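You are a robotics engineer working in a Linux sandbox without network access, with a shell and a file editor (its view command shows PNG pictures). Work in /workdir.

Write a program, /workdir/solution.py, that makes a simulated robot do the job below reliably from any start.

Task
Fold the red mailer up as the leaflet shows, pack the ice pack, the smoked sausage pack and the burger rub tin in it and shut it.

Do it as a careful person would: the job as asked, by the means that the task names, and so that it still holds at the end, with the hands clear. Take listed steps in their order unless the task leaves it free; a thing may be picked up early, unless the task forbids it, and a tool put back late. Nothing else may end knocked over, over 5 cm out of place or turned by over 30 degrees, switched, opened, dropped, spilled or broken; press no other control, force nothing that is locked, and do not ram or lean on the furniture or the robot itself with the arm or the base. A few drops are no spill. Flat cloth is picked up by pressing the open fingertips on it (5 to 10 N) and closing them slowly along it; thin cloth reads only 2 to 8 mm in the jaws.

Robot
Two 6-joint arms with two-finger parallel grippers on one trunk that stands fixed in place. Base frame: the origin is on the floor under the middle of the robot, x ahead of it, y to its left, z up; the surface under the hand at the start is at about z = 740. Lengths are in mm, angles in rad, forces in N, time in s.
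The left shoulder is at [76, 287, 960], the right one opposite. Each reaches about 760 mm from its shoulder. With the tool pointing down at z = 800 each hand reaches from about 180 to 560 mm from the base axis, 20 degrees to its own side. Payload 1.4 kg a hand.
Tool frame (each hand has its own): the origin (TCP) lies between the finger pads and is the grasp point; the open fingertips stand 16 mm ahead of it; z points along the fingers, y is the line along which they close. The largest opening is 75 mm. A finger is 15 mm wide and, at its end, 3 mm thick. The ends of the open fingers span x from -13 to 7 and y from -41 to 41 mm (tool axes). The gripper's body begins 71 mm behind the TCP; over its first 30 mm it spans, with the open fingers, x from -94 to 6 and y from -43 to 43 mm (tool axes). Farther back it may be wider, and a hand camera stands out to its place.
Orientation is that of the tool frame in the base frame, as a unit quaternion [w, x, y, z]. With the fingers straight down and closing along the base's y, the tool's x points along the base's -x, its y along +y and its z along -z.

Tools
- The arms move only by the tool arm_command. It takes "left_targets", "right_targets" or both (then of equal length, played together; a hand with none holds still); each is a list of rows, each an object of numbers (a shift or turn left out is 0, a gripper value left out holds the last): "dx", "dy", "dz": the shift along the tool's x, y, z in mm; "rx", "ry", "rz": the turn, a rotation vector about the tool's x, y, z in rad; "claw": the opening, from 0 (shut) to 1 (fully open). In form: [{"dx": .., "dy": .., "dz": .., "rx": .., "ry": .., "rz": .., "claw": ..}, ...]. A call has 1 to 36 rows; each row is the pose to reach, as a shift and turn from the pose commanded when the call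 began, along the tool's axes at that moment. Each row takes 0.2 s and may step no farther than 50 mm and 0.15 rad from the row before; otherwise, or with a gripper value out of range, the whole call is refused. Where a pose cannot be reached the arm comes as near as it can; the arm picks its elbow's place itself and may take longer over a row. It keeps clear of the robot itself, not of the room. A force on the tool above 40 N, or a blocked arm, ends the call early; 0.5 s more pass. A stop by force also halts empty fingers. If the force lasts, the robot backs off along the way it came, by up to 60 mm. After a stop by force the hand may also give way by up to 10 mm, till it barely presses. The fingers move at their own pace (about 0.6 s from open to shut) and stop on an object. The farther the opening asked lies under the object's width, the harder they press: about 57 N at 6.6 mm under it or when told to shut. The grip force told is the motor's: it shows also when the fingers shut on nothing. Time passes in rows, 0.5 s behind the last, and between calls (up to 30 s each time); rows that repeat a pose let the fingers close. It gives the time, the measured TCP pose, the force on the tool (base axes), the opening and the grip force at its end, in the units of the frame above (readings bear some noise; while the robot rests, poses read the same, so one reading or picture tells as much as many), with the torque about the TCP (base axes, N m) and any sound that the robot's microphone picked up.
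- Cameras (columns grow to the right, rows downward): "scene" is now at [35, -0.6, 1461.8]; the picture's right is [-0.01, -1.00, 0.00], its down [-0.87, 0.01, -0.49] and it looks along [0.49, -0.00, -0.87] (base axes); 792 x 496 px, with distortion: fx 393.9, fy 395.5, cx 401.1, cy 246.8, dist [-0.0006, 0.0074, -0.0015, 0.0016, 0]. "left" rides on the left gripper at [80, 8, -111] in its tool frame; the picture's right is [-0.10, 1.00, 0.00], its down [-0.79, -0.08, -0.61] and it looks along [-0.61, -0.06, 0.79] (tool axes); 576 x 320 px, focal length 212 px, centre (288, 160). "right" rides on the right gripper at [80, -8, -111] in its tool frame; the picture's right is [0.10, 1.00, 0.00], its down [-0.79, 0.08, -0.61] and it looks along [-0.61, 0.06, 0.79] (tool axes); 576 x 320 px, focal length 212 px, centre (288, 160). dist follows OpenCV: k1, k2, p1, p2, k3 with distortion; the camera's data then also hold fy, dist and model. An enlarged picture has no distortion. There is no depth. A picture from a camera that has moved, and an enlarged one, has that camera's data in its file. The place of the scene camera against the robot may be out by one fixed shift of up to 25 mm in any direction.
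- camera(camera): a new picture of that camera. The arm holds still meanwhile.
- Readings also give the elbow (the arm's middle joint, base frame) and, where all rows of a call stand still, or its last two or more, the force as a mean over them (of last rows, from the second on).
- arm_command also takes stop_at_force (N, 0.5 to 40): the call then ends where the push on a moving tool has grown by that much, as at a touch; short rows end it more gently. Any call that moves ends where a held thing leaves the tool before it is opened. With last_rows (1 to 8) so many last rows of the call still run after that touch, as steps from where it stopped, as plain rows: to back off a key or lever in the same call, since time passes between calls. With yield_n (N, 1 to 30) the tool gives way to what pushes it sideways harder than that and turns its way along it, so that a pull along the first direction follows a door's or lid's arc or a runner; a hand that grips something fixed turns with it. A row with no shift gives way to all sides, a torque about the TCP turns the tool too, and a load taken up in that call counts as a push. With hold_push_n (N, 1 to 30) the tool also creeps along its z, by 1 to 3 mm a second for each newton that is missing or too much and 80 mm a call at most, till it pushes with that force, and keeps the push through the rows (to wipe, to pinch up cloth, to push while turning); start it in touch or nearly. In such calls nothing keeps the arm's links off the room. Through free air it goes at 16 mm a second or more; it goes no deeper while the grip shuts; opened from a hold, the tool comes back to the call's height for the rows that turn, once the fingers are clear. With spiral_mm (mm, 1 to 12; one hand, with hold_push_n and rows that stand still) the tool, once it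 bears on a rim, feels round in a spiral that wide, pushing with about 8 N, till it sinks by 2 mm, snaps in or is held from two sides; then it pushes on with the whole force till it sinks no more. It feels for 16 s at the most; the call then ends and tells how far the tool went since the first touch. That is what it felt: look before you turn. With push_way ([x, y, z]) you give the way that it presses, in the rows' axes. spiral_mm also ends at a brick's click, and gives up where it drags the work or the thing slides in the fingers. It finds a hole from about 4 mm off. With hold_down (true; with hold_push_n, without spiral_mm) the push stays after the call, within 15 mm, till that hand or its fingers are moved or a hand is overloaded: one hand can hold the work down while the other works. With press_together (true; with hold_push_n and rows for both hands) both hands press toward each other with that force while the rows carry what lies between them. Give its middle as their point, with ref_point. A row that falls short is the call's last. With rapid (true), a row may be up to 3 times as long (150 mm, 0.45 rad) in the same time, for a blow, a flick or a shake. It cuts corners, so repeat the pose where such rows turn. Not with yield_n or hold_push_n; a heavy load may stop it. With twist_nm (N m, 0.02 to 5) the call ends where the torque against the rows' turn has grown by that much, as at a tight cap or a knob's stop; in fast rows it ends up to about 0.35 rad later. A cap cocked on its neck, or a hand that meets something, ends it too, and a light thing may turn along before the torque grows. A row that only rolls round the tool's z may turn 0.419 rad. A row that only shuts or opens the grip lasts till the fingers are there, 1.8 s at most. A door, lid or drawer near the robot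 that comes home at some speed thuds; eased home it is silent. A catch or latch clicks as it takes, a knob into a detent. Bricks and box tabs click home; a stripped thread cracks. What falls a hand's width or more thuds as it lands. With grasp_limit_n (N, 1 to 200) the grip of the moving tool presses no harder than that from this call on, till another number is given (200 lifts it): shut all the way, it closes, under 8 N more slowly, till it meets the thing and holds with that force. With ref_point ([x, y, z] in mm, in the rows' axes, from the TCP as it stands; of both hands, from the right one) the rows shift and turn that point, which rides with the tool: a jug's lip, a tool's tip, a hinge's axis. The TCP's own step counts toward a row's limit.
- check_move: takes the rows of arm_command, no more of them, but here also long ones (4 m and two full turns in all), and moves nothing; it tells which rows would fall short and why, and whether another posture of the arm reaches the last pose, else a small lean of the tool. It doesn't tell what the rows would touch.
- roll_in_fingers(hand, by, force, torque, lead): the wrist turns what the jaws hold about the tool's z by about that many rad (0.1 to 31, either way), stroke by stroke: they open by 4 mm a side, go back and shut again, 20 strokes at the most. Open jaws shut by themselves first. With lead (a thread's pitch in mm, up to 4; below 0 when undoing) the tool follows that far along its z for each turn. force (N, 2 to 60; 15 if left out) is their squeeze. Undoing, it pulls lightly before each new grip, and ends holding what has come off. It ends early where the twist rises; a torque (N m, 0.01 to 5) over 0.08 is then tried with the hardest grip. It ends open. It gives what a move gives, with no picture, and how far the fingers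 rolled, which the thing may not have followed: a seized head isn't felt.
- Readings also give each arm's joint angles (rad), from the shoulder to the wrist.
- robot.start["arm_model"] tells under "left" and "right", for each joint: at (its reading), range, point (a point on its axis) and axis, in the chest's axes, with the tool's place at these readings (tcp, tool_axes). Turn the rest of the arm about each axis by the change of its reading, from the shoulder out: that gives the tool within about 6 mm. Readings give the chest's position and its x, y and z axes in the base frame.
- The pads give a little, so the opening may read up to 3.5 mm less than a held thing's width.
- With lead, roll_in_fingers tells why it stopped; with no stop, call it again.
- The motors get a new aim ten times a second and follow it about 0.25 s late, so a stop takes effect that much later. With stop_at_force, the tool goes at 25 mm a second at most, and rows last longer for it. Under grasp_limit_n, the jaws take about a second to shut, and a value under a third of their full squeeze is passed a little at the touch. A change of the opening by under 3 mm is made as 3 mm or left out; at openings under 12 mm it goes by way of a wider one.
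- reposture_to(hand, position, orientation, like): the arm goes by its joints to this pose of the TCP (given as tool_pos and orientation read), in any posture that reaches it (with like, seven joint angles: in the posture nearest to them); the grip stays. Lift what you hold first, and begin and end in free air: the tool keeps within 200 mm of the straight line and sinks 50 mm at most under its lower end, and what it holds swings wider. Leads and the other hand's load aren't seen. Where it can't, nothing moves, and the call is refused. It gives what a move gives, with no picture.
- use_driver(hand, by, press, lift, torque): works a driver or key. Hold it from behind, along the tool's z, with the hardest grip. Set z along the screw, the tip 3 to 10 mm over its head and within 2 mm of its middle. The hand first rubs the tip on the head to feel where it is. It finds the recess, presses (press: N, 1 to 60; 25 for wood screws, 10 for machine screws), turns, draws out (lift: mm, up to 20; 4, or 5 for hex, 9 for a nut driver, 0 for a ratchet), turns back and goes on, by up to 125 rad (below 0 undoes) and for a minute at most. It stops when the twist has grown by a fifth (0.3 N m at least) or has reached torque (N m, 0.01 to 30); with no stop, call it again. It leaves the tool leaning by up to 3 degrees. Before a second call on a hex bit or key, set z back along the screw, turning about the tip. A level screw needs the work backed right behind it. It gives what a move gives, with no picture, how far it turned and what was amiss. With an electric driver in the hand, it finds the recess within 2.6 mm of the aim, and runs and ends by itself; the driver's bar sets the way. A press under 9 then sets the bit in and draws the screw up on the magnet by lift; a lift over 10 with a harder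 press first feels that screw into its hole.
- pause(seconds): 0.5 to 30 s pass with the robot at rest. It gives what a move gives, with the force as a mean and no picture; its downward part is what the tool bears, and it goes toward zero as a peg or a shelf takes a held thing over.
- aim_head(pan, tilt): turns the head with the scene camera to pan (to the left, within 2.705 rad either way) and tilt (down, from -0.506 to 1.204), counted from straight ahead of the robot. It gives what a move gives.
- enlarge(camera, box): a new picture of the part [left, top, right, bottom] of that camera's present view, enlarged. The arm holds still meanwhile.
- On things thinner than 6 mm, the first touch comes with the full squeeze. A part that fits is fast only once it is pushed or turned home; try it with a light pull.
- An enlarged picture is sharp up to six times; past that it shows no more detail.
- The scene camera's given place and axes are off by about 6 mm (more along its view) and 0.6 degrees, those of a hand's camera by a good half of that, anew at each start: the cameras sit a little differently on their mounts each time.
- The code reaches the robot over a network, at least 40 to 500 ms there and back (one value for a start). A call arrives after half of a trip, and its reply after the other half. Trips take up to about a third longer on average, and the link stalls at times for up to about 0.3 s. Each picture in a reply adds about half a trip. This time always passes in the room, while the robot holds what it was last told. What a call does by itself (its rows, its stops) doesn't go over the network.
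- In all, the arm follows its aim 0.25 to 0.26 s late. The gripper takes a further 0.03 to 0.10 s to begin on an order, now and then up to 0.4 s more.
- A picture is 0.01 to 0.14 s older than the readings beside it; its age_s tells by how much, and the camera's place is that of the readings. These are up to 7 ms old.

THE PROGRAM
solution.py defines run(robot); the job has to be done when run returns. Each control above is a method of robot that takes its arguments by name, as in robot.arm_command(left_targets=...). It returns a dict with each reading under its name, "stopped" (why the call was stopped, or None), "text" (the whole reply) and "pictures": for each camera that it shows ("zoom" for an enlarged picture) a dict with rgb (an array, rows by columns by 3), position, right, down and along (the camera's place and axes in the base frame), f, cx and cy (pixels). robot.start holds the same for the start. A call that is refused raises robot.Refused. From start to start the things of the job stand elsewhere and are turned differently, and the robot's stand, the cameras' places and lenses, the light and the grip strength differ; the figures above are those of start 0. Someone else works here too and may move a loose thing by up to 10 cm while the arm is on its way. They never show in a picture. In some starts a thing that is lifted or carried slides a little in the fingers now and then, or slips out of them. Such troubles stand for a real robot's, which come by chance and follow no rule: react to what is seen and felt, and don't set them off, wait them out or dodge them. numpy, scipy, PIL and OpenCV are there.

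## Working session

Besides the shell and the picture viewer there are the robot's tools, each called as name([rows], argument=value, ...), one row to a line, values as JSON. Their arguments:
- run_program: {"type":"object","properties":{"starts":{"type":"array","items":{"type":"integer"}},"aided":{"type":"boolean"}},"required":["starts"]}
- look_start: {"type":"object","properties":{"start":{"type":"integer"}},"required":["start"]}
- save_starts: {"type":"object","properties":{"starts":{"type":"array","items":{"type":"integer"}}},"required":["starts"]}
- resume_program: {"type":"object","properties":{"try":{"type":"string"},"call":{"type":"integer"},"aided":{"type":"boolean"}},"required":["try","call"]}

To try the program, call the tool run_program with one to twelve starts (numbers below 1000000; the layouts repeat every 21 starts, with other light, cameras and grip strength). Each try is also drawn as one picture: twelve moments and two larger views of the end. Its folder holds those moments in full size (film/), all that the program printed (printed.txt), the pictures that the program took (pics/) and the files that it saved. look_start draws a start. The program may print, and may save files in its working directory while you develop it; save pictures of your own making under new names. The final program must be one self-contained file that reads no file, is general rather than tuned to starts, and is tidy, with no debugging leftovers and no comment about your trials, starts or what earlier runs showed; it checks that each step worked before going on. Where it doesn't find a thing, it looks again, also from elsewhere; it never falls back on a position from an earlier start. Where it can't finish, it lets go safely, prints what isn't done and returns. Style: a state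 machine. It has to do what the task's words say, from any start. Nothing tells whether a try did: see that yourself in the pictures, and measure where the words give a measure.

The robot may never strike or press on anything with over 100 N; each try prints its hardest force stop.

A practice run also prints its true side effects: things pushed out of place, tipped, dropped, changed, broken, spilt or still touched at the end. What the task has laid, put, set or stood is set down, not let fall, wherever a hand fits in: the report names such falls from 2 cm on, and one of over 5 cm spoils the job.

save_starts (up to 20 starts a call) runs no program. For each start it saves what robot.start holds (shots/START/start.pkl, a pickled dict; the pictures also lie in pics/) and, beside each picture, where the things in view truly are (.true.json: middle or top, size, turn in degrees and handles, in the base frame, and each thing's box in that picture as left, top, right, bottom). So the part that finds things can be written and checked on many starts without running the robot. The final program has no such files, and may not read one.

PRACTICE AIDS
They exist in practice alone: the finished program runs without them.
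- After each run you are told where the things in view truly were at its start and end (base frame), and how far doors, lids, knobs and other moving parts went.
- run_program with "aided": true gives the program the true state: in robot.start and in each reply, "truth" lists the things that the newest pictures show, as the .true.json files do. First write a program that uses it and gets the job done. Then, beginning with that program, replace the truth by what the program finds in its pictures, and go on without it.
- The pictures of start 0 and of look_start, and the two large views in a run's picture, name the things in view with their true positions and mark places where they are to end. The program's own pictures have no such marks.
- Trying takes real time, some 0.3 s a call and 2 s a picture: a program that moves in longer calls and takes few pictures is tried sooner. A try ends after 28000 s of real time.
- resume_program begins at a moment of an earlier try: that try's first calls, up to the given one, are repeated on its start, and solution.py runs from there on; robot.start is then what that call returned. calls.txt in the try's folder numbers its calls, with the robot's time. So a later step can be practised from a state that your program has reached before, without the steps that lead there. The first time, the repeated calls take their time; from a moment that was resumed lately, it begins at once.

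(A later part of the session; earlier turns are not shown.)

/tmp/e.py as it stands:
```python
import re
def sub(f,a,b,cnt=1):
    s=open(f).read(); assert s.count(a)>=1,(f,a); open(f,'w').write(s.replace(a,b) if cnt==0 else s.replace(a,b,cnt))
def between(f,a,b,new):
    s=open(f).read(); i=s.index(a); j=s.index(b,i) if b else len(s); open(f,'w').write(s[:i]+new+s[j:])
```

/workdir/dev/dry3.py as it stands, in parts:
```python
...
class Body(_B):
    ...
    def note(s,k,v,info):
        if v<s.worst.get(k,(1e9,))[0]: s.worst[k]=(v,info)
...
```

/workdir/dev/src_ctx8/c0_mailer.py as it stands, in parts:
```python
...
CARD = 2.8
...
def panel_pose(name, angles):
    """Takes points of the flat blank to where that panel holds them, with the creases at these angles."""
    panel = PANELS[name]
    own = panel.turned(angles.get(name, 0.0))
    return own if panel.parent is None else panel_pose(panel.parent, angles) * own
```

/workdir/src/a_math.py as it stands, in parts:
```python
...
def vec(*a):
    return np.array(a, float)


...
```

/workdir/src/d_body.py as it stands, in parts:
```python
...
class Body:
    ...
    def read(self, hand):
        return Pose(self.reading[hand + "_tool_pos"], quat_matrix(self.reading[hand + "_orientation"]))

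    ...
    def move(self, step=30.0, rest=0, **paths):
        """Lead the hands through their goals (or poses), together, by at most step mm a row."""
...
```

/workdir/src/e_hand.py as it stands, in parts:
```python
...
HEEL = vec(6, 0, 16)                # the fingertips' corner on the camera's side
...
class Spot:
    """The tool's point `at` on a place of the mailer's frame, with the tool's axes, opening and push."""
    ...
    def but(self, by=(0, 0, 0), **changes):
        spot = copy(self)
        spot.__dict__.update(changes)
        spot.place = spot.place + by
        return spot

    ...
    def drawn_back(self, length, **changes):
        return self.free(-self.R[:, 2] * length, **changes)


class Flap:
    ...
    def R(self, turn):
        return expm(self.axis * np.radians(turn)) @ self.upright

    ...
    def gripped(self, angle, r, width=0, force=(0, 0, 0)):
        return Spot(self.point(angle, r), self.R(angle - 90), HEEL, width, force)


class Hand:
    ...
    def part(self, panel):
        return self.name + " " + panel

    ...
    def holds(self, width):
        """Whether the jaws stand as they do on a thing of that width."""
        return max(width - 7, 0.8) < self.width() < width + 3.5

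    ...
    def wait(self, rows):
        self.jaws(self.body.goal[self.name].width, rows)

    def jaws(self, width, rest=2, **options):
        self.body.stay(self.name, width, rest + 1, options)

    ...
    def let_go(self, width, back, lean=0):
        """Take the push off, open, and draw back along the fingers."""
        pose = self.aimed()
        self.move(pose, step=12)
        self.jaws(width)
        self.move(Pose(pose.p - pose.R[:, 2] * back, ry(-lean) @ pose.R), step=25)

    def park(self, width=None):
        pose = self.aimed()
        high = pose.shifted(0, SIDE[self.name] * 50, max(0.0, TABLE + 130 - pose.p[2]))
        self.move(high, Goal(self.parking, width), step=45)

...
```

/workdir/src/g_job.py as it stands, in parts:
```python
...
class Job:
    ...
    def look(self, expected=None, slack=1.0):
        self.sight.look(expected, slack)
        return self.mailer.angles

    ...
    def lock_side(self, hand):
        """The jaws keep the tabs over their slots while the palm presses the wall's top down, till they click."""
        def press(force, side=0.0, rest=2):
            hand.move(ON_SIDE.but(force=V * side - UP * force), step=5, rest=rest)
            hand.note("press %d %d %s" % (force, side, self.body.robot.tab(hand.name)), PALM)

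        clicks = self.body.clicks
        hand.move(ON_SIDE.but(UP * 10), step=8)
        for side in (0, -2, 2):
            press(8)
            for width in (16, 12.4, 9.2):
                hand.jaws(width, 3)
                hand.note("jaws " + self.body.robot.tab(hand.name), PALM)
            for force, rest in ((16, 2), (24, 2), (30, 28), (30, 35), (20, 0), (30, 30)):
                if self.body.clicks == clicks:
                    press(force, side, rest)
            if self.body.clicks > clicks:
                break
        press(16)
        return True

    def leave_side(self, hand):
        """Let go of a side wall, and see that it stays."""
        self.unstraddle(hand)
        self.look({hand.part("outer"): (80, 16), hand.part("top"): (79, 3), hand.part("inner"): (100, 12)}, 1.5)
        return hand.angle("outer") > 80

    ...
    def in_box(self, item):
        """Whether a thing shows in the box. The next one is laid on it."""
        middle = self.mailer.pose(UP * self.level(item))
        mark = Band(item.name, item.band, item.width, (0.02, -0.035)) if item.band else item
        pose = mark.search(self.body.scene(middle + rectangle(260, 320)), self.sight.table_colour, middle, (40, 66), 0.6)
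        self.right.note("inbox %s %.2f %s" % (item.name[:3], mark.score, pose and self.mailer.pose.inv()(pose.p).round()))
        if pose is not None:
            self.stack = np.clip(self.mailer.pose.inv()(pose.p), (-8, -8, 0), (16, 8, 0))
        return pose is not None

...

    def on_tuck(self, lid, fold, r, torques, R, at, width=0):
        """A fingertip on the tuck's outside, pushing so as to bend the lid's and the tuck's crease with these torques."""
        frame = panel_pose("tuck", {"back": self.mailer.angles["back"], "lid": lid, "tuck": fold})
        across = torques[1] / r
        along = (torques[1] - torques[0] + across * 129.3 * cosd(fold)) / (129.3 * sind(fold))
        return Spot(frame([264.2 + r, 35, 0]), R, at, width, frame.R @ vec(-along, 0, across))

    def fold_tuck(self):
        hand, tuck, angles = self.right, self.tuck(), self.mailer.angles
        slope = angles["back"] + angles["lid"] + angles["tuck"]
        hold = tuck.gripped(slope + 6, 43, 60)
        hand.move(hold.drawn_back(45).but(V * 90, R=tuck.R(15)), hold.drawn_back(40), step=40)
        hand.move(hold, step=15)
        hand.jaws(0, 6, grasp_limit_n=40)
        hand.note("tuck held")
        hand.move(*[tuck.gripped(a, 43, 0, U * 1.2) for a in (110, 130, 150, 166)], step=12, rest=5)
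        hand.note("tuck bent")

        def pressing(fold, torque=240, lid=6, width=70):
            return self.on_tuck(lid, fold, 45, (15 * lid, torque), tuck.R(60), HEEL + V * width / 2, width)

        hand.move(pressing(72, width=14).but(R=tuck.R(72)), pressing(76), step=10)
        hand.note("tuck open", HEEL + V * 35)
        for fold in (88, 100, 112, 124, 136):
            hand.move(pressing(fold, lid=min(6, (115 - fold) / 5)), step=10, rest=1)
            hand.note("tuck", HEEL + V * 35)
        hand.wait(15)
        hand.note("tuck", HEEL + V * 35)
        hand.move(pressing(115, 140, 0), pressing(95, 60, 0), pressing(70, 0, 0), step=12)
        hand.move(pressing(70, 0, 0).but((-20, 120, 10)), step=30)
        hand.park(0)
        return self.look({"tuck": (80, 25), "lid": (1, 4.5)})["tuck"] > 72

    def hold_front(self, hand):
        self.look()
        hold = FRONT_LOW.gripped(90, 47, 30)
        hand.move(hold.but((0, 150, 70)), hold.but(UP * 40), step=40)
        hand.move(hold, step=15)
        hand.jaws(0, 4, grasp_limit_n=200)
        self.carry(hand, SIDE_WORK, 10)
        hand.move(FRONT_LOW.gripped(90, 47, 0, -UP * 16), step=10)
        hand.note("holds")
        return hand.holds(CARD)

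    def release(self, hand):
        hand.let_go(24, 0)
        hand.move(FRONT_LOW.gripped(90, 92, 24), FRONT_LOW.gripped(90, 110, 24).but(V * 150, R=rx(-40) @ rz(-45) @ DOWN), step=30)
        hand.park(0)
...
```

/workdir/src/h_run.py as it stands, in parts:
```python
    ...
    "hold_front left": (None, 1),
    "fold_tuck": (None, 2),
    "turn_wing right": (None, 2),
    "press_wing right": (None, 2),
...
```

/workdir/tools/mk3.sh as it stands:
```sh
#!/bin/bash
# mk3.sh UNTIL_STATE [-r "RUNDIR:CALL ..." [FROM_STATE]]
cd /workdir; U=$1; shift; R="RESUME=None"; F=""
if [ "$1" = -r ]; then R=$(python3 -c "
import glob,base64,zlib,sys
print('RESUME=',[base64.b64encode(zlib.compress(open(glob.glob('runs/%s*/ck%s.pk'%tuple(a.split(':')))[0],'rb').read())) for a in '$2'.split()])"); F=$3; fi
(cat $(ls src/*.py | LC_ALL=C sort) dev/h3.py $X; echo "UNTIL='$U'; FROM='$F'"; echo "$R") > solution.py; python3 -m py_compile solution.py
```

```bash
cd /workdir; cut -c1-175 runs/061_start13/log.txt | grep -v -E "r roll|l roll|sweep"; cat runs/061_start13/printed.txt | head
```

```text
417 r squeeze at 36,87,53 err 16,-16,21 F -1,2,5 w52/0 | Rinner=106
419 r squeeze at 35,92,38 err 15,-12,16 F 0,-1,4 w41/1 | Router=90 Rinner=127
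421 r squeeze at 33,96,32 err 13,-9,14 F 0,-0,3 w28/0 | RFear=93 RBear=92 Rtop=13 Rinner=139
  STOP 422  2 (right hand): LEFT
428 r squeeze at 31,98,30 err 11,-7,12 F -1,-0,3 w20/4 | RFear=90 RBear=90 Rtop=31 Rinner=132
== roll_side right ok call 428 t464 cpu0
432 r press 8 0 o90.4 t36.0 i129.4 tab 86.6,7.7 at -30,101,79 err 2,-4,7 F -2,1,13 w20/3 | Rtop=36 Rinner=129 @389,0,2,2 t0
  STOP 433  4 (right hand): LEFT
439 r jaws o90.4 t45.3 i125.6 tab 92.3,5.6 at -29,102,79 err 3,-2,7 F 0,-1,10 w15/2 | Rtop=45 Rinner=126
  STOP 440  4 (right hand): LEFT
446 r jaws o90.4 t53.7 i122.1 tab 97.5,4.2 at -29,103,78 err 3,-1,6 F -1,2,10 w12/2 | Rtop=54 Rinner=122 @391,0,2,2 t0
447 r jaws o90.4 t59.8 i119.6 tab 101.5,3.4 at -29,104,78 err 3,-1,6 F -0,0,11 w9/4 | Rtop=60 Rinner=120
449 r press 16 0 o90.3 t61.1 i118.6 tab 101.8,3.3 at -31,103,76 err 1,-2,4 F -0,1,16 w9/3 | 
451 r press 24 0 o90.1 t66.3 i113.6 tab 101.8,2.8 at -33,105,72 err -1,0,0 F -0,-0,23 w9/4 | Rtop=66 Rinner=114
453 r press 30 0 o89.8 t74.7 i105.4 tab 101.7,1.8 at -35,105,68 err -3,0,-4 F 3,-3,24 w9/5 | Rtop=75 Rinner=105
455 r press 30 0 o89.8 t78.8 i101.5 tab 101.8,1.4 at -35,105,68 err -3,0,-4 F 2,-3,23 w9/5 | Rtop=79 Rinner=102
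457 r press 20 0 o89.7 t79.9 i100.4 tab 101.8,1.2 at -32,105,73 err 0,-0,1 F -1,-2,20 w9/5 | Rinner=100
  TEXT 459 heard: click, click
459 r press 30 0 o89.7 t80.1 i100.2 tab 101.8,1.2 at -34,104,69 err -2,-0,-3 F 2,-3,24 w9/6 | 
461 r press 16 0 o89.7 t80.1 i100.2 tab 101.8,1.2 at -30,104,74 err 2,-1,2 F -0,-1,16 w9/5 | 
== lock_side right ok call 461 t511 cpu0
470 look d1.4,-0.4,0.2 LFear+9 RFear+7 RBear-6 Rinner+6 ag1.00 | 
== leave_side right ok call 470 t520 cpu0
478 r holds at -38,108,73 err -6,3,1 F -4,2,26 w14/6 | Rtop=90 Rinner=90
== hold_side right ok call 478 t527 cpu0
488 look d1.1,-0.5,0.2 LFear+7 Ltop+4 Linner-4 RFear+7 RBear-7 Rtop-11 Rinner+17 ag1.00 | LFear=85
== unclamp left ok call 488 t536 cpu0
498 l jam at -5,220,19 err 2,-5,6 F -1,4,4 w17/9 | Linner=32
500 l grab at -6,201,43 err 0,-2,-0 F 2,0,1 w2/31 | Louter=5 Ltop=10 Linner=45
502 l bent at -6,175,51 err 0,3,-1 F 0,1,-0 w2/30 | Louter=7 Ltop=12 Linner=80
509 l swung at -5,89,114 err 2,0,-4 F 1,3,-2 w2/30 | 
518 look d0.9,-0.3,0.2 Linner-5 RFear+7 RBear-7 Rtop-12 Rinner+18 ag1.00 | front=90 Louter=50 Linner=42
== raise_side left ok call 518 t567 cpu0
534 l squeeze at 28,90,43 err 8,-13,11 F 0,0,3 w52/0 | LFear=91 Louter=85 Ltop=8 Linner=120
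536 l squeeze at 24,96,26 err 4,-8,4 F 1,-0,2 w38/0 | Louter=90 Linner=140
  STOP 538  3 (left hand): LEFT
544 l squeeze at 25,97,25 err 5,-8,7 F -3,1,3 w27/3 | Ltop=20 Linner=137 @393,1,1,2 t0
  STOP 545  3 (left hand): LEFT
551 l squeeze at 27,100,25 err 7,-4,7 F 1,-1,2 w20/4 | Ltop=33 Linner=131 @395,1,1,3 t0
== roll_side left ok call 551 t596 cpu0
555 l press 8 0 o90.4 t35.9 i129.4 tab 86.5,7.7 at -35,103,80 err -3,-2,8 F -5,1,17 w20/3 | Ltop=36 Linner=129
  STOP 556  4 (left hand): LEFT
562 l jaws o90.4 t45.6 i125.3 tab 92.3,5.6 at -34,104,80 err -2,-1,8 F -4,-0,17 w16/3 | Ltop=46 Linner=125 @398,1,1,3 t0
  STOP 563  3 (left hand): LEFT
569 l jaws o90.4 t53.6 i122.0 tab 97.3,4.2 at -33,105,79 err -1,-0,7 F -4,1,15 w12/2 | Ltop=54 Linner=122 @400,1,1,3 t0
  STOP 570  4 (left hand): LEFT
576 l jaws o90.4 t60.4 i119.2 tab 101.7,3.4 at -32,105,79 err -0,0,7 F -3,2,13 w9/5 | Ltop=60 Linner=119 @402,2,1,3 t0
578 l press 16 0 o90.3 t62.2 i117.5 tab 101.7,3.2 at -33,106,78 err -1,1,6 F -3,1,18 w9/6 | Ltop=62
580 l press 24 0 o90.1 t66.3 i113.6 tab 101.8,2.8 at -36,108,72 err -4,3,0 F -3,1,25 w9/6 | Ltop=66 Linner=114
  TEXT 582 heard: click, click
582 l press 30 0 o89.8 t80.4 i99.9 tab 101.8,1.2 at -37,108,69 err -5,3,-3 F -2,-1,28 w9/7 | Ltop=80 Linner=100
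584 l press 16 0 o89.8 t80.4 i99.9 tab 101.8,1.2 at -32,105,76 err -0,0,4 F -3,-0,18 w9/7 | 
== lock_side left ok call 584 t632 cpu0
593 look d1.0,0.1,-0.0 LBear-6 Linner+6 RFear+7 RBear-6 Rtop-11 Rinner+17 ag1.00 | 
== leave_side left ok call 593 t640 cpu0
606 look d0.7,-0.0,0.3 LFear-4 LBear-7 Linner+6 RFear+7 RBear-8 Rtop-11 Rinner+17 ag1.00 | @402,0,1,3 t0
== leave_sides ok call 606 t653 cpu0
607 look d0.7,-0.0,0.3 LFear-6 LBear-7 Linner+6 RFear+7 RBear-9 Rtop-11 Rinner+17 ag1.00 | 
608 search ice 1.25 d-5,4,-0 @628,-323,112
612 r aside ice (array([ 460., -360.]), -9) at -163,498,242 err 2,-1,-2 F 3,1,2 w75/0 | 
617 search ice 0.98 d-0,0,-0 @633,-327,112
617 r over 0.98 [6. 3.] at 193,300,57 err -1,-0,0 F 3,0,0 w75/0 | 
626 r picked at 211,341,10 err 1,-0,2 F 4,-0,1 w55/17 | 
638 r placed at 35,362,10 err -0,-1,2 F -0,-0,4 w55/17 | ice@462,-358,9,-8 t0
== pack ice FAILED call 642 t684 cpu1
643 look d0.7,-0.0,0.3 LFear-7 LBear-7 Linner+6 RFear+7 RBear-9 Rtop-11 Rinner+17 ag1.00 | ice@461,-361,9,-7 t0
644 search ice 1.24 d-5,3,-1 @456,-359,172
650 search ice 1.15 d-4,2,-1 @457,-360,172
650 r over 1.15 [ 1. -1.] at 7,357,66 err 2,1,4 F -1,-0,0 w75/0 | 
657 r picked at 33,363,7 err -1,-0,0 F -1,-0,0 w55/18 | 
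673 r placed at -1,2,14 err -3,2,1 F -2,1,3 w55/17 | ice@401,2,16,94 t9
680 look d1.3,-0.4,-0.1 LFear-7 LBear-7 Linner+6 RFear+7 RBear-8 Rtop-10 Rinner+18 ag1.00 | @400,0,1,3 t0 ice@401,2,12,94 t0
681 search ice 1.17 d0,-2,0 @402,-0,95
681 r inbox ice 1.17 [ 0. -0.  3.] at -158,499,243 err 3,-1,-1 F 1,-1,0 w75/0 | 
== pack ice ok call 681 t721 cpu1
682 look d1.2,-0.5,-0.1 LFear-7 LBear-7 Linner+6 RFear+7 RBear-8 Rtop-10 Rinner+18 ag1.00 | 
683 search smo 1.22 d-0,-4,0 @445,379,146
689 search smo 0.85 d2,-2,-3 @447,381,142
689 l over 0.85 [1. 3.] at 43,395,65 err 1,2,3 F -0,-0,-0 w75/0 | 
696 l picked at 66,379,7 err 1,0,0 F -1,1,0 w42/11 | 
708 l placed at -5,2,32 err -3,2,0 F -1,-0,2 w42/10 | smo@394,3,33,-85 t9
715 look d1.2,-0.4,-0.1 LFear-7 LBear-7 Linner+6 RFear+7 RBear-8 Rtop-10 Rinner+17 ag1.00 | smo@393,3,30,-85 t0
716 search smo 1.14 d-1,-1,89 @393,2,3
716 r inbox smo 1.14 [-9.  2. 21.] at -158,499,244 err 3,-1,-1 F -1,-1,1 w75/0 | 
== pack sausage ok call 716 t756 cpu1
717 look d1.2,-0.6,-0.1 LFear-7 LBear-7 Linner+6 RFear+7 RBear-8 Rtop-10 Rinner+18 ag1.00 | 
718 search bur 1.01 d-0,-0,-1 @340,-410,130
724 search bur 1.02 d3,-2,-1 @343,-412,130
724 r over 1.02 [3. 1.] at -97,385,65 err 2,1,2 F -1,-0,2 w75/0 | 
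731 r picked at -80,408,8 err 0,-1,1 F 0,-0,1 w54/16 | 
745 r placed at -13,-0,48 err -3,2,-1 F -2,1,2 w54/16 | bur@387,-2,50,93 t9
752 look d1.2,-0.4,-0.1 LFear-7 LBear-7 Linner+6 RFear+7 RBear-8 Rtop-10 Rinner+18 ag0.99 | bur@387,-2,48,94 t0
753 search bur 0.56  
753 r inbox bur 0.56 None at -160,500,244 err 1,-0,-1 F -2,-4,-3 w75/0 | 
== pack tin ok call 753 t794 cpu1
754 look d1.2,-0.5,-0.1 LFear-7 LBear-7 Linner+6 RFear+7 RBear-8 Rtop-10 Rinner+18 ag0.99 | 
760 look d1.2,-0.5,-0.0 LFear-7 LBear-9 Linner+6 RFear+7 RBear-8 Rtop-11 Rinner+18 ag0.99 | 
763 look d0.6,-0.6,-0.1 LFear-7 LBear-9 Linner+6 RFear+7 RBear-8 Rtop-11 Rinner+17 ag0.99 | back=90 @391,3,1,1 t0 ice@392,5,12,92 t0 smo@383,6,30,-87 t0 bur@377,0,48,92 t0
765 l holds at -70,46,53 err -4,2,-0 F -1,2,17 w2/58 | 
== hold_front left ok call 765 t807 cpu1
770 r tuck held at 59,31,247 err -1,0,1 F -1,0,0 w2/36 | tuck=6
772 r tuck bent at 22,32,212 err 2,1,2 F -1,1,2 w2/36 | tuck=76
774 r tuck open at 6,38,200 err -0,3,-6 F -2,1,3 w71/2 | lid=10 tuck=74
776 r tuck at 8,38,196 err 2,3,-0 F -2,-1,5 w71/2 | lid=8 tuck=81
778 r tuck at 12,38,186 err -1,3,-3 F -1,0,4 w71/2 | tuck=98
780 r tuck at 18,38,179 err -2,3,-3 F -2,0,5 w71/2 | lid=6 tuck=113
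782 r tuck at 28,38,172 err -1,3,-4 F -3,1,4 w71/2 | lid=4 tuck=128
784 r tuck at 32,42,148 err -7,7,-22 F -3,-0,2 w70/0 | lid=0 tuck=146
785 r tuck at 32,42,147 err -7,7,-22 F -2,0,2 w70/1 | 
792 look d0.7,-0.7,-0.1 LFear-7 LBear-9 Linner+6 RFear+7 RBear-8 Rtop-11 Rinner+18 ag0.99 | tuck=71
== fold_tuck FAILED call 792 t841 cpu1
797 r tuck held at 25,30,213 err -1,-0,1 F 1,0,1 w2/36 | tuck=75
799 r tuck bent at 27,30,212 err 2,-0,1 F -0,-1,1 w2/35 | lid=-2 tuck=79
801 r tuck open at 0,47,170 err -9,12,-36 F 1,-0,1 w70/0 | lid=5 tuck=114
803 r tuck at -0,50,159 err -10,15,-38 F 0,-0,2 w70/0 | lid=1 tuck=77
805 r tuck at 3,53,145 err -13,18,-45 F -1,0,0 w70/0 | 
807 r tuck at 10,52,139 err -14,17,-45 F -1,0,0 w70/0 | 
809 r tuck at 18,53,132 err -15,18,-45 F -2,1,0 w70/0 | 
811 r tuck at 27,53,122 err -16,18,-48 F -1,-0,0 w70/0 | 
812 r tuck at 27,53,122 err -16,18,-48 F -1,-0,0 w70/0 | 
819 look d0.8,0.4,-0.1 LFear-7 LBear-9 Linner+6 RFear+7 RBear-8 Rtop-10 Rinner+18 ag0.98 | lid=-1 tuck=63
== fold_tuck FAILED call 819 t878 cpu1
GAVE UP
```

```bash
cd /workdir; cat > /tmp/e1.py <<'E'
exec(open('/tmp/e.py').read())
f='src/g_job.py'
between(f,"    def on_tuck(self","    def hold_front(",'''    def fold_tuck(self):
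        """Take the tuck by its faces and turn it forward."""
        hand, tuck, angles = self.right, self.tuck(), self.mailer.angles
        hold = tuck.gripped(angles["back"] + angles["lid"] + angles["tuck"] + 6, 43, 60)
        hand.move(hold.drawn_back(45).but(V * 90, R=tuck.R(15)), hold.drawn_back(40), step=40)
        hand.move(hold, step=15)
        hand.jaws(0, 6, grasp_limit_n=40)
        hand.note("tuck held")
        hand.move(*[tuck.gripped(a, 43, 0, U * 1.2) for a in (110, 130, 150, 166)], step=12, rest=5)
        hand.note("tuck bent")
        if hand.holds(CARD):
            hand.move(self.on_tuck(6, 72, 45, 5.3, 2.9, 14).but(R=tuck.R(72)), step=10)
            self.push_tuck(((76, 45, 5.3, 2.5), (88, 45, 5.3, 1.4), (100, 44, 5.4, 0.3), (112, 43, 5.5, -0.3)))
        else:
            hand.let_go(60, 60)
        hand.park(0)
        return self.look({"tuck": (60, 30), "lid": (1, 4.5)})["tuck"] > 40

    def on_tuck(self, lid, fold, r, across, along, width=70):
        """One fingertip on the tuck's outside, pushing across it and along it, toward its crease."""
        frame = panel_pose("tuck", {"back": self.mailer.angles["back"], "lid": lid, "tuck": fold})
        return Spot(frame([264.2 + r, 35, 0]), self.tuck().R(60), HEEL + V * width / 2, width, frame.R @ vec(-along, 0, across))

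    def push_tuck(self, stages):
        hand = self.right
        for fold, r, across, along in stages + ((124, 42, 5.6, -0.6), (134, 40, 5.8, -0.7), (142, 39, 6, -0.7)):
            hand.move(self.on_tuck(min(6, (125 - fold) / 5), fold, r, across, along), step=10, rest=1)
            hand.note("tuck", HEEL + V * 35)
        hand.wait(20)
        hand.note("tuck", HEEL + V * 35)
        clear = self.on_tuck(0, 70, 45, 0, 0)
        hand.move(self.on_tuck(0, 115, 43, 3, 0), self.on_tuck(0, 95, 45, 1.3, 0), clear, step=12)
        hand.move(clear.but((-20, 120, 10)), step=30)

    def press_tuck(self):
        """Push the tuck round once more, if it does not yet stand square to the lid."""
        fold = self.mailer.angles["tuck"]
        if fold < 74:
            start = self.on_tuck(0, fold - 18, 45, 0, 0)
            self.right.move(start.but((-20, 120, 10)), start, step=35)
            self.push_tuck(((fold + 10, 45, 1.5, 0.5), (fold + 25, 44, 3.3, 0.3), (112, 43, 5, -0.3)))
            self.right.park(0)
            self.look({"tuck": (80, 20), "lid": (1, 4.5)})
        return self.mailer.angles["tuck"] > 68

''')
sub('src/h_run.py','    "fold_tuck": (None, 2),\n','    "fold_tuck": (None, 3),\n    "press_tuck": (None, 2),\n')
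E
python3 /tmp/e1.py; python3 dev/dry3.py "386 0 0" "hold_front left" end 2>&1 | cut -c1-200; tools/mk3.sh end -r "061_start13:765"
```

```text
box 386 0 0 cal None
   fold_tuck : look joint=7(r3)
  rows 669 calls 93
```

resume_program(try="runs/061_start13", call=765, aided=true)

```text
start 13: the program ran to its end; ended at 1020 s after 173 calls; force stops 0; side effects: none; picture: runs/062_start13/film.png
truly, at the start (base frame, mm): red mailer middle [410.0, -80.0, 741.0], turned -82.0 degrees; ice pack middle [637.0, -331.0, 749.0], turned -68.0 degrees; red mailer inside top [414.0, -79.0, 743.0], turned -82.0 degrees; smoked sausage pack middle [450.0, 380.0, 749.0], turned -35.0 degrees; burger rub tin middle [344.0, -413.0, 749.0], turned -50.0 degrees; red mailer right front ear middle [331.0, -227.0, 741.0], turned to -0.0 degrees (shut 90.0, open 0.0); red mailer right outer wall middle [430.0, -221.0, 741.0], turned to 0.0 degrees (shut 90.0, open 0.0); red mailer right wall top middle [435.0, -258.0, 741.0], turned to 0.0 degrees (shut 90.0, open 0.0); red mailer front wall middle [311.0, -94.0, 741.0], turned to 0.0 degrees (shut 90.0, open 0.0); red mailer right inner wall middle [440.0, -294.0, 741.0], turned to 0.0 degrees (shut 90.0, open 0.0); red mailer left front ear middle [293.0, 40.0, 741.0], turned to -0.0 degrees (shut 90.0, open 0.0); red mailer left outer wall middle [390.0, 61.0, 741.0], turned to 0.0 degrees (shut 90.0, open 0.0); red mailer left wall top middle [384.0, 98.0, 741.0], turned to 0.0 degrees (shut 90.0, open 0.0); red mailer left inner wall middle [379.0, 135.0, 741.0], turned to 0.0 degrees (shut 90.0, open 0.0); red mailer right back ear middle [527.0, -199.0, 741.0], turned to 0.0 degrees (shut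 90.0, open 0.0); red mailer back wall middle [510.0, -66.0, 741.0], turned to -0.0 degrees (shut 90.0, open 0.0)
truly, at the end (base frame, mm): red mailer middle [406.0, -1.0, 741.0], turned -95.0 degrees; smoked sausage pack middle [397.0, 3.0, 770.0], turned -93.0 degrees
truly, parts that move: red mailer right front ear turns from 90 (shut) to 0 (open) degrees: -0 at the start, -0 to 97.4 on the way, 89.6 at the end; red mailer right outer wall turns from 90 (shut) to 0 (open) degrees: 0 at the start, 0 to 90.4 on the way, 89.6 at the end; red mailer right wall top turns from 90 (shut) to 0 (open) degrees: 0 at the start, 0 to 91.3 on the way, 89.6 at the end; red mailer front wall turns from 90 (shut) to 0 (open) degrees: 0 at the start, 0 to 92 on the way, 89.3 at the end; red mailer right inner wall turns from 90 (shut) to 0 (open) degrees: 0 at the start, 0 to 138.6 on the way, 89.8 at the end; red mailer left front ear turns from 90 (shut) to 0 (open) degrees: -0 at the start, -0 to 90.7 on the way, 89.6 at the end; red mailer left outer wall turns from 90 (shut) to 0 (open) degrees: 0 at the start, 0 to 90.4 on the way, 89.7 at the end; red mailer left wall top turns from 90 (shut) to 0 (open) degrees: 0 at the start, -1 to 80.5 on the way, 79.1 at the end
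```

```bash
cd /workdir; cut -c1-175 runs/062_start13/log.txt | sed -E 's/ [LR](Fear|Bear|inner|top)[-+][0-9]+//g'
```

```text
770 r tuck held at 60,31,247 err -1,1,1 F -1,-0,0 w2/35 | tuck=6
772 r tuck bent at 22,32,213 err 1,1,2 F 0,1,2 w2/36 | tuck=76
776 r tuck at 5,38,200 err -0,3,-5 F -1,-0,4 w70/2 | lid=10 tuck=74
778 r tuck at 7,37,197 err 2,2,1 F -1,-1,6 w70/2 | tuck=80
780 r tuck at 10,37,187 err 0,2,-0 F -1,-1,4 w70/2 | lid=8 tuck=96
782 r tuck at 16,37,179 err -2,2,-3 F -2,1,4 w70/2 | lid=6 tuck=112
784 r tuck at 28,38,175 err 0,3,-2 F -3,1,5 w70/2 | lid=3 tuck=125
786 r tuck at 40,38,174 err 3,3,1 F 0,-1,1 w70/2 | lid=-1 tuck=131
788 r tuck at 48,38,174 err 4,3,4 F -1,-2,2 w70/1 | lid=-3 tuck=134
789 r tuck at 49,38,174 err 4,3,3 F -1,1,3 w70/1 | 
796 look d0.8,-0.6,-0.1 ag0.99 | lid=1 tuck=79
== fold_tuck ok call 796 t844 cpu1
== press_tuck ok call 796 t844 cpu0
801 r wing held at 68,135,128 err 0,-1,-0 F 1,2,-0 w2/36 | 
803 r wing bent at 28,101,129 err -1,1,0 F -1,4,-0 w2/36 | Rwing=84
809 look d0.8,0.3,-0.0 ag0.98 | Rwing=46
== turn_wing right ok call 809 t864 cpu0
813 r wing at 20,99,115 err -3,-3,-1 F 2,3,-0 w0/28 | Rwing=88
815 r wing at 37,72,121 err 3,-2,3 F -1,1,-2 w0/27 | lid=-2 Rwing=129
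817 r wing at 64,59,128 err 9,2,11 F -3,2,1 w0/28 | lid=-7 Rwing=162
819 r wing at 75,60,128 err 11,5,11 F -3,1,0 w0/28 | lid=-9 Rwing=172
820 r wing at 75,60,128 err 11,5,12 F -4,2,1 w0/28 | 
823 look d1.0,-0.8,0.0 lid+7 ag0.98 | Rwing=100
== press_wing right ok call 823 t883 cpu0
== release left ok call 831 t893 cpu0
832 look d1.1,-0.8,0.1 ag0.99 | lid=-1
838 look d0.7,-0.7,0.3 ag0.99 | 
840 r holds at -70,46,51 err -4,2,-2 F 2,1,13 w2/58 | 
== hold_front right ok call 840 t904 cpu0
845 l wing held at 68,136,128 err -0,-0,-1 F 1,0,1 w2/36 | 
847 l wing bent at 29,102,130 err -2,2,-0 F -1,2,1 w2/36 | Lwing=85
853 look d0.8,-0.7,0.2 ag0.98 | Lwing=46
== turn_wing left ok call 853 t923 cpu0
857 l wing at 21,100,116 err -4,-2,-0 F 2,1,0 w0/45 | Lwing=87
859 l wing at 38,74,120 err 2,-0,1 F 0,1,-0 w0/44 | Lwing=128
861 l wing at 64,60,125 err 8,3,8 F -2,1,1 w0/45 | lid=-7 Lwing=162
863 l wing at 76,61,125 err 11,6,9 F -5,1,1 w0/44 | lid=-9 Lwing=172
864 l wing at 76,61,125 err 11,6,9 F -4,2,2 w0/45 | 
867 look d0.9,0.2,0.2 lid+9 ag0.98 | Lwing=100
== press_wing left ok call 867 t942 cpu0
== release right ok call 875 t952 cpu0
879 r lower at 74,37,198 err 1,2,-2 F 2,-1,0 w50/0 | lid=-1
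881 r lower at 59,36,197 err -0,1,-3 F 2,-1,1 w50/0 | lid=4
883 r lower at 42,36,195 err -1,1,-3 F 3,-2,2 w50/0 | lid=10
885 r lower at 30,36,193 err 2,1,-1 F 3,-1,2 w50/0 | lid=15
887 r lower at 14,36,188 err 3,1,1 F 3,-1,2 w50/0 | lid=22
889 r lower at -3,36,181 err 2,1,2 F 1,-1,3 w50/0 | lid=30
891 r lower at -2,35,147 err -2,0,1 F 4,-1,2 w50/0 | lid=39
893 r lower at -9,34,139 err 1,-1,2 F 0,1,1 w50/0 | lid=45
894 look d1.0,0.5,-0.5 ag1.00 | 
== lower_lid ok call 894 t968 cpu0
898 l guide at -65,55,107 err -1,-0,0 F -2,-1,-0 w0/45 | lid=54 tuck=94
898 r lid at -20,38,130 err -2,3,-1 F -0,1,2 w50/0 | 
900 l guide at -54,56,101 err 0,1,1 F -4,0,1 w0/44 | tuck=108
900 r lid at -21,36,129 err -2,1,-1 F -0,1,2 w50/0 | 
902 l guide at -52,55,94 err 3,-0,3 F -2,-0,3 w0/44 | lid=59 tuck=110 @394,2,1,0 t0
902 r lid at -24,34,124 err 0,-1,1 F 0,1,2 w50/0 | 
904 l guide at -50,55,88 err 5,-0,4 F -2,1,-0 w0/45 | lid=63 tuck=108 @397,2,1,-2 t0 ice@397,4,12,89 t0 smo@388,5,30,-90 t0 bur@382,0,48,89 t0
904 r lid at -25,33,117 err 3,-2,3 F -0,1,2 w50/0 | 
906 l guide at -49,56,87 err 9,1,5 F -1,1,0 w0/44 | lid=66 tuck=104 @399,2,1,-3 t0
906 r lid at -27,32,112 err 4,-3,4 F -1,-0,2 w50/0 | 
908 l guide at -47,56,87 err 13,1,7 F -1,0,0 w0/45 | lid=70 @401,2,1,-4 t0 ice@400,4,12,87 t0 smo@392,6,30,-92 t0 bur@385,1,48,87 t0
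908 r lid at -28,31,106 err 5,-4,4 F -0,1,1 w50/0 | 
910 l away at -84,54,89 err 2,-1,-0 F 2,-0,0 w0/44 | 
913 look d0.7,-1.1,-0.0 ag1.00 | 
== shut ok call 913 t986 cpu0
915 r lid at -40,35,93 err -5,-0,-3 F -2,1,1 w50/0 | lid=77 tuck=100
917 r lid at -42,35,83 err -5,0,-3 F -1,1,0 w50/0 | lid=83 tuck=96
919 r lid at -42,35,76 err -4,0,-1 F -2,1,2 w50/0 | lid=86 tuck=93
921 r lid at -42,35,67 err -4,0,-4 F 0,-1,3 w50/0 | lid=91 tuck=89
923 r lid at -42,35,66 err -4,0,-4 F 2,-2,9 w50/0 | 
925 r lid at -42,35,64 err -4,0,-3 F 0,-2,16 w50/0 | 
927 r lid at -43,36,63 err -5,1,-5 F -1,-0,22 w50/0 | 
930 r off at -34,35,93 err -2,0,-4 F 0,0,-1 w50/0 | 
938 look d0.6,-4.0,-0.0 ag1.00 | 
== press_home ok call 938 t1020 cpu0
```

View /workdir/runs/062_start13/film.png

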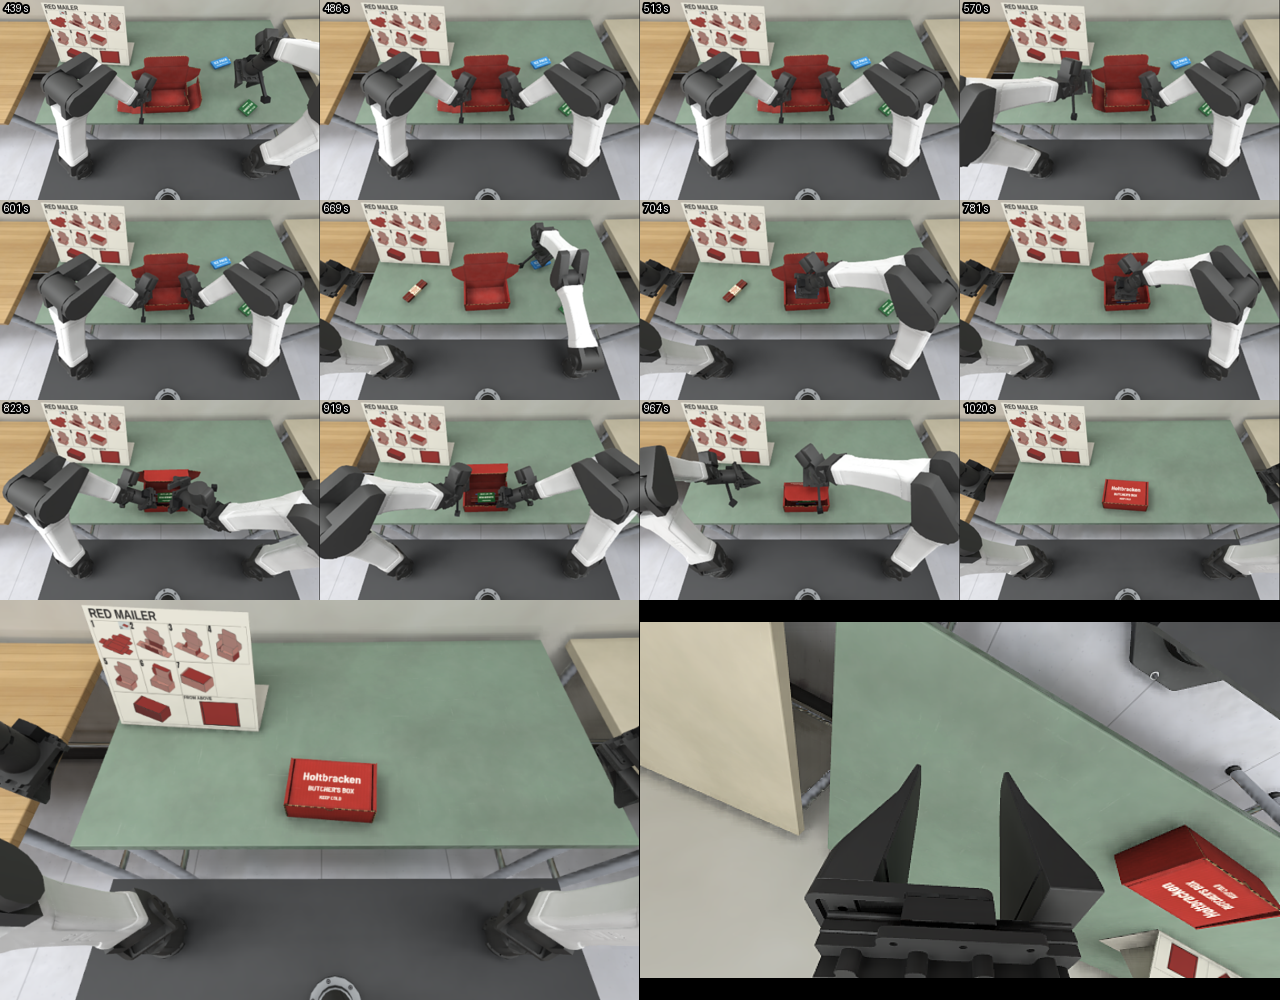

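```bash
cd /workdir; cat > /tmp/e1.py <<'E'
exec(open('/tmp/e.py').read())
f='src/g_job.py'
sub(f,"""        press(16)
        return True
""","""        press(6)
        hand.jaws(14)
        press(26, rest=8)
        press(16)
        return True
""")
sub(f,"""hand.part("top"): (79, 3), hand.part("inner"): (100, 12)}""","""hand.part("top"): (86, 3), hand.part("inner"): (94, 12)}""")
sub(f,"(40, 66), 0.6)","(40, 66), 0.5)")
E
python3 /tmp/e1.py; tools/mk3.sh end
```

```text
(no output)
```

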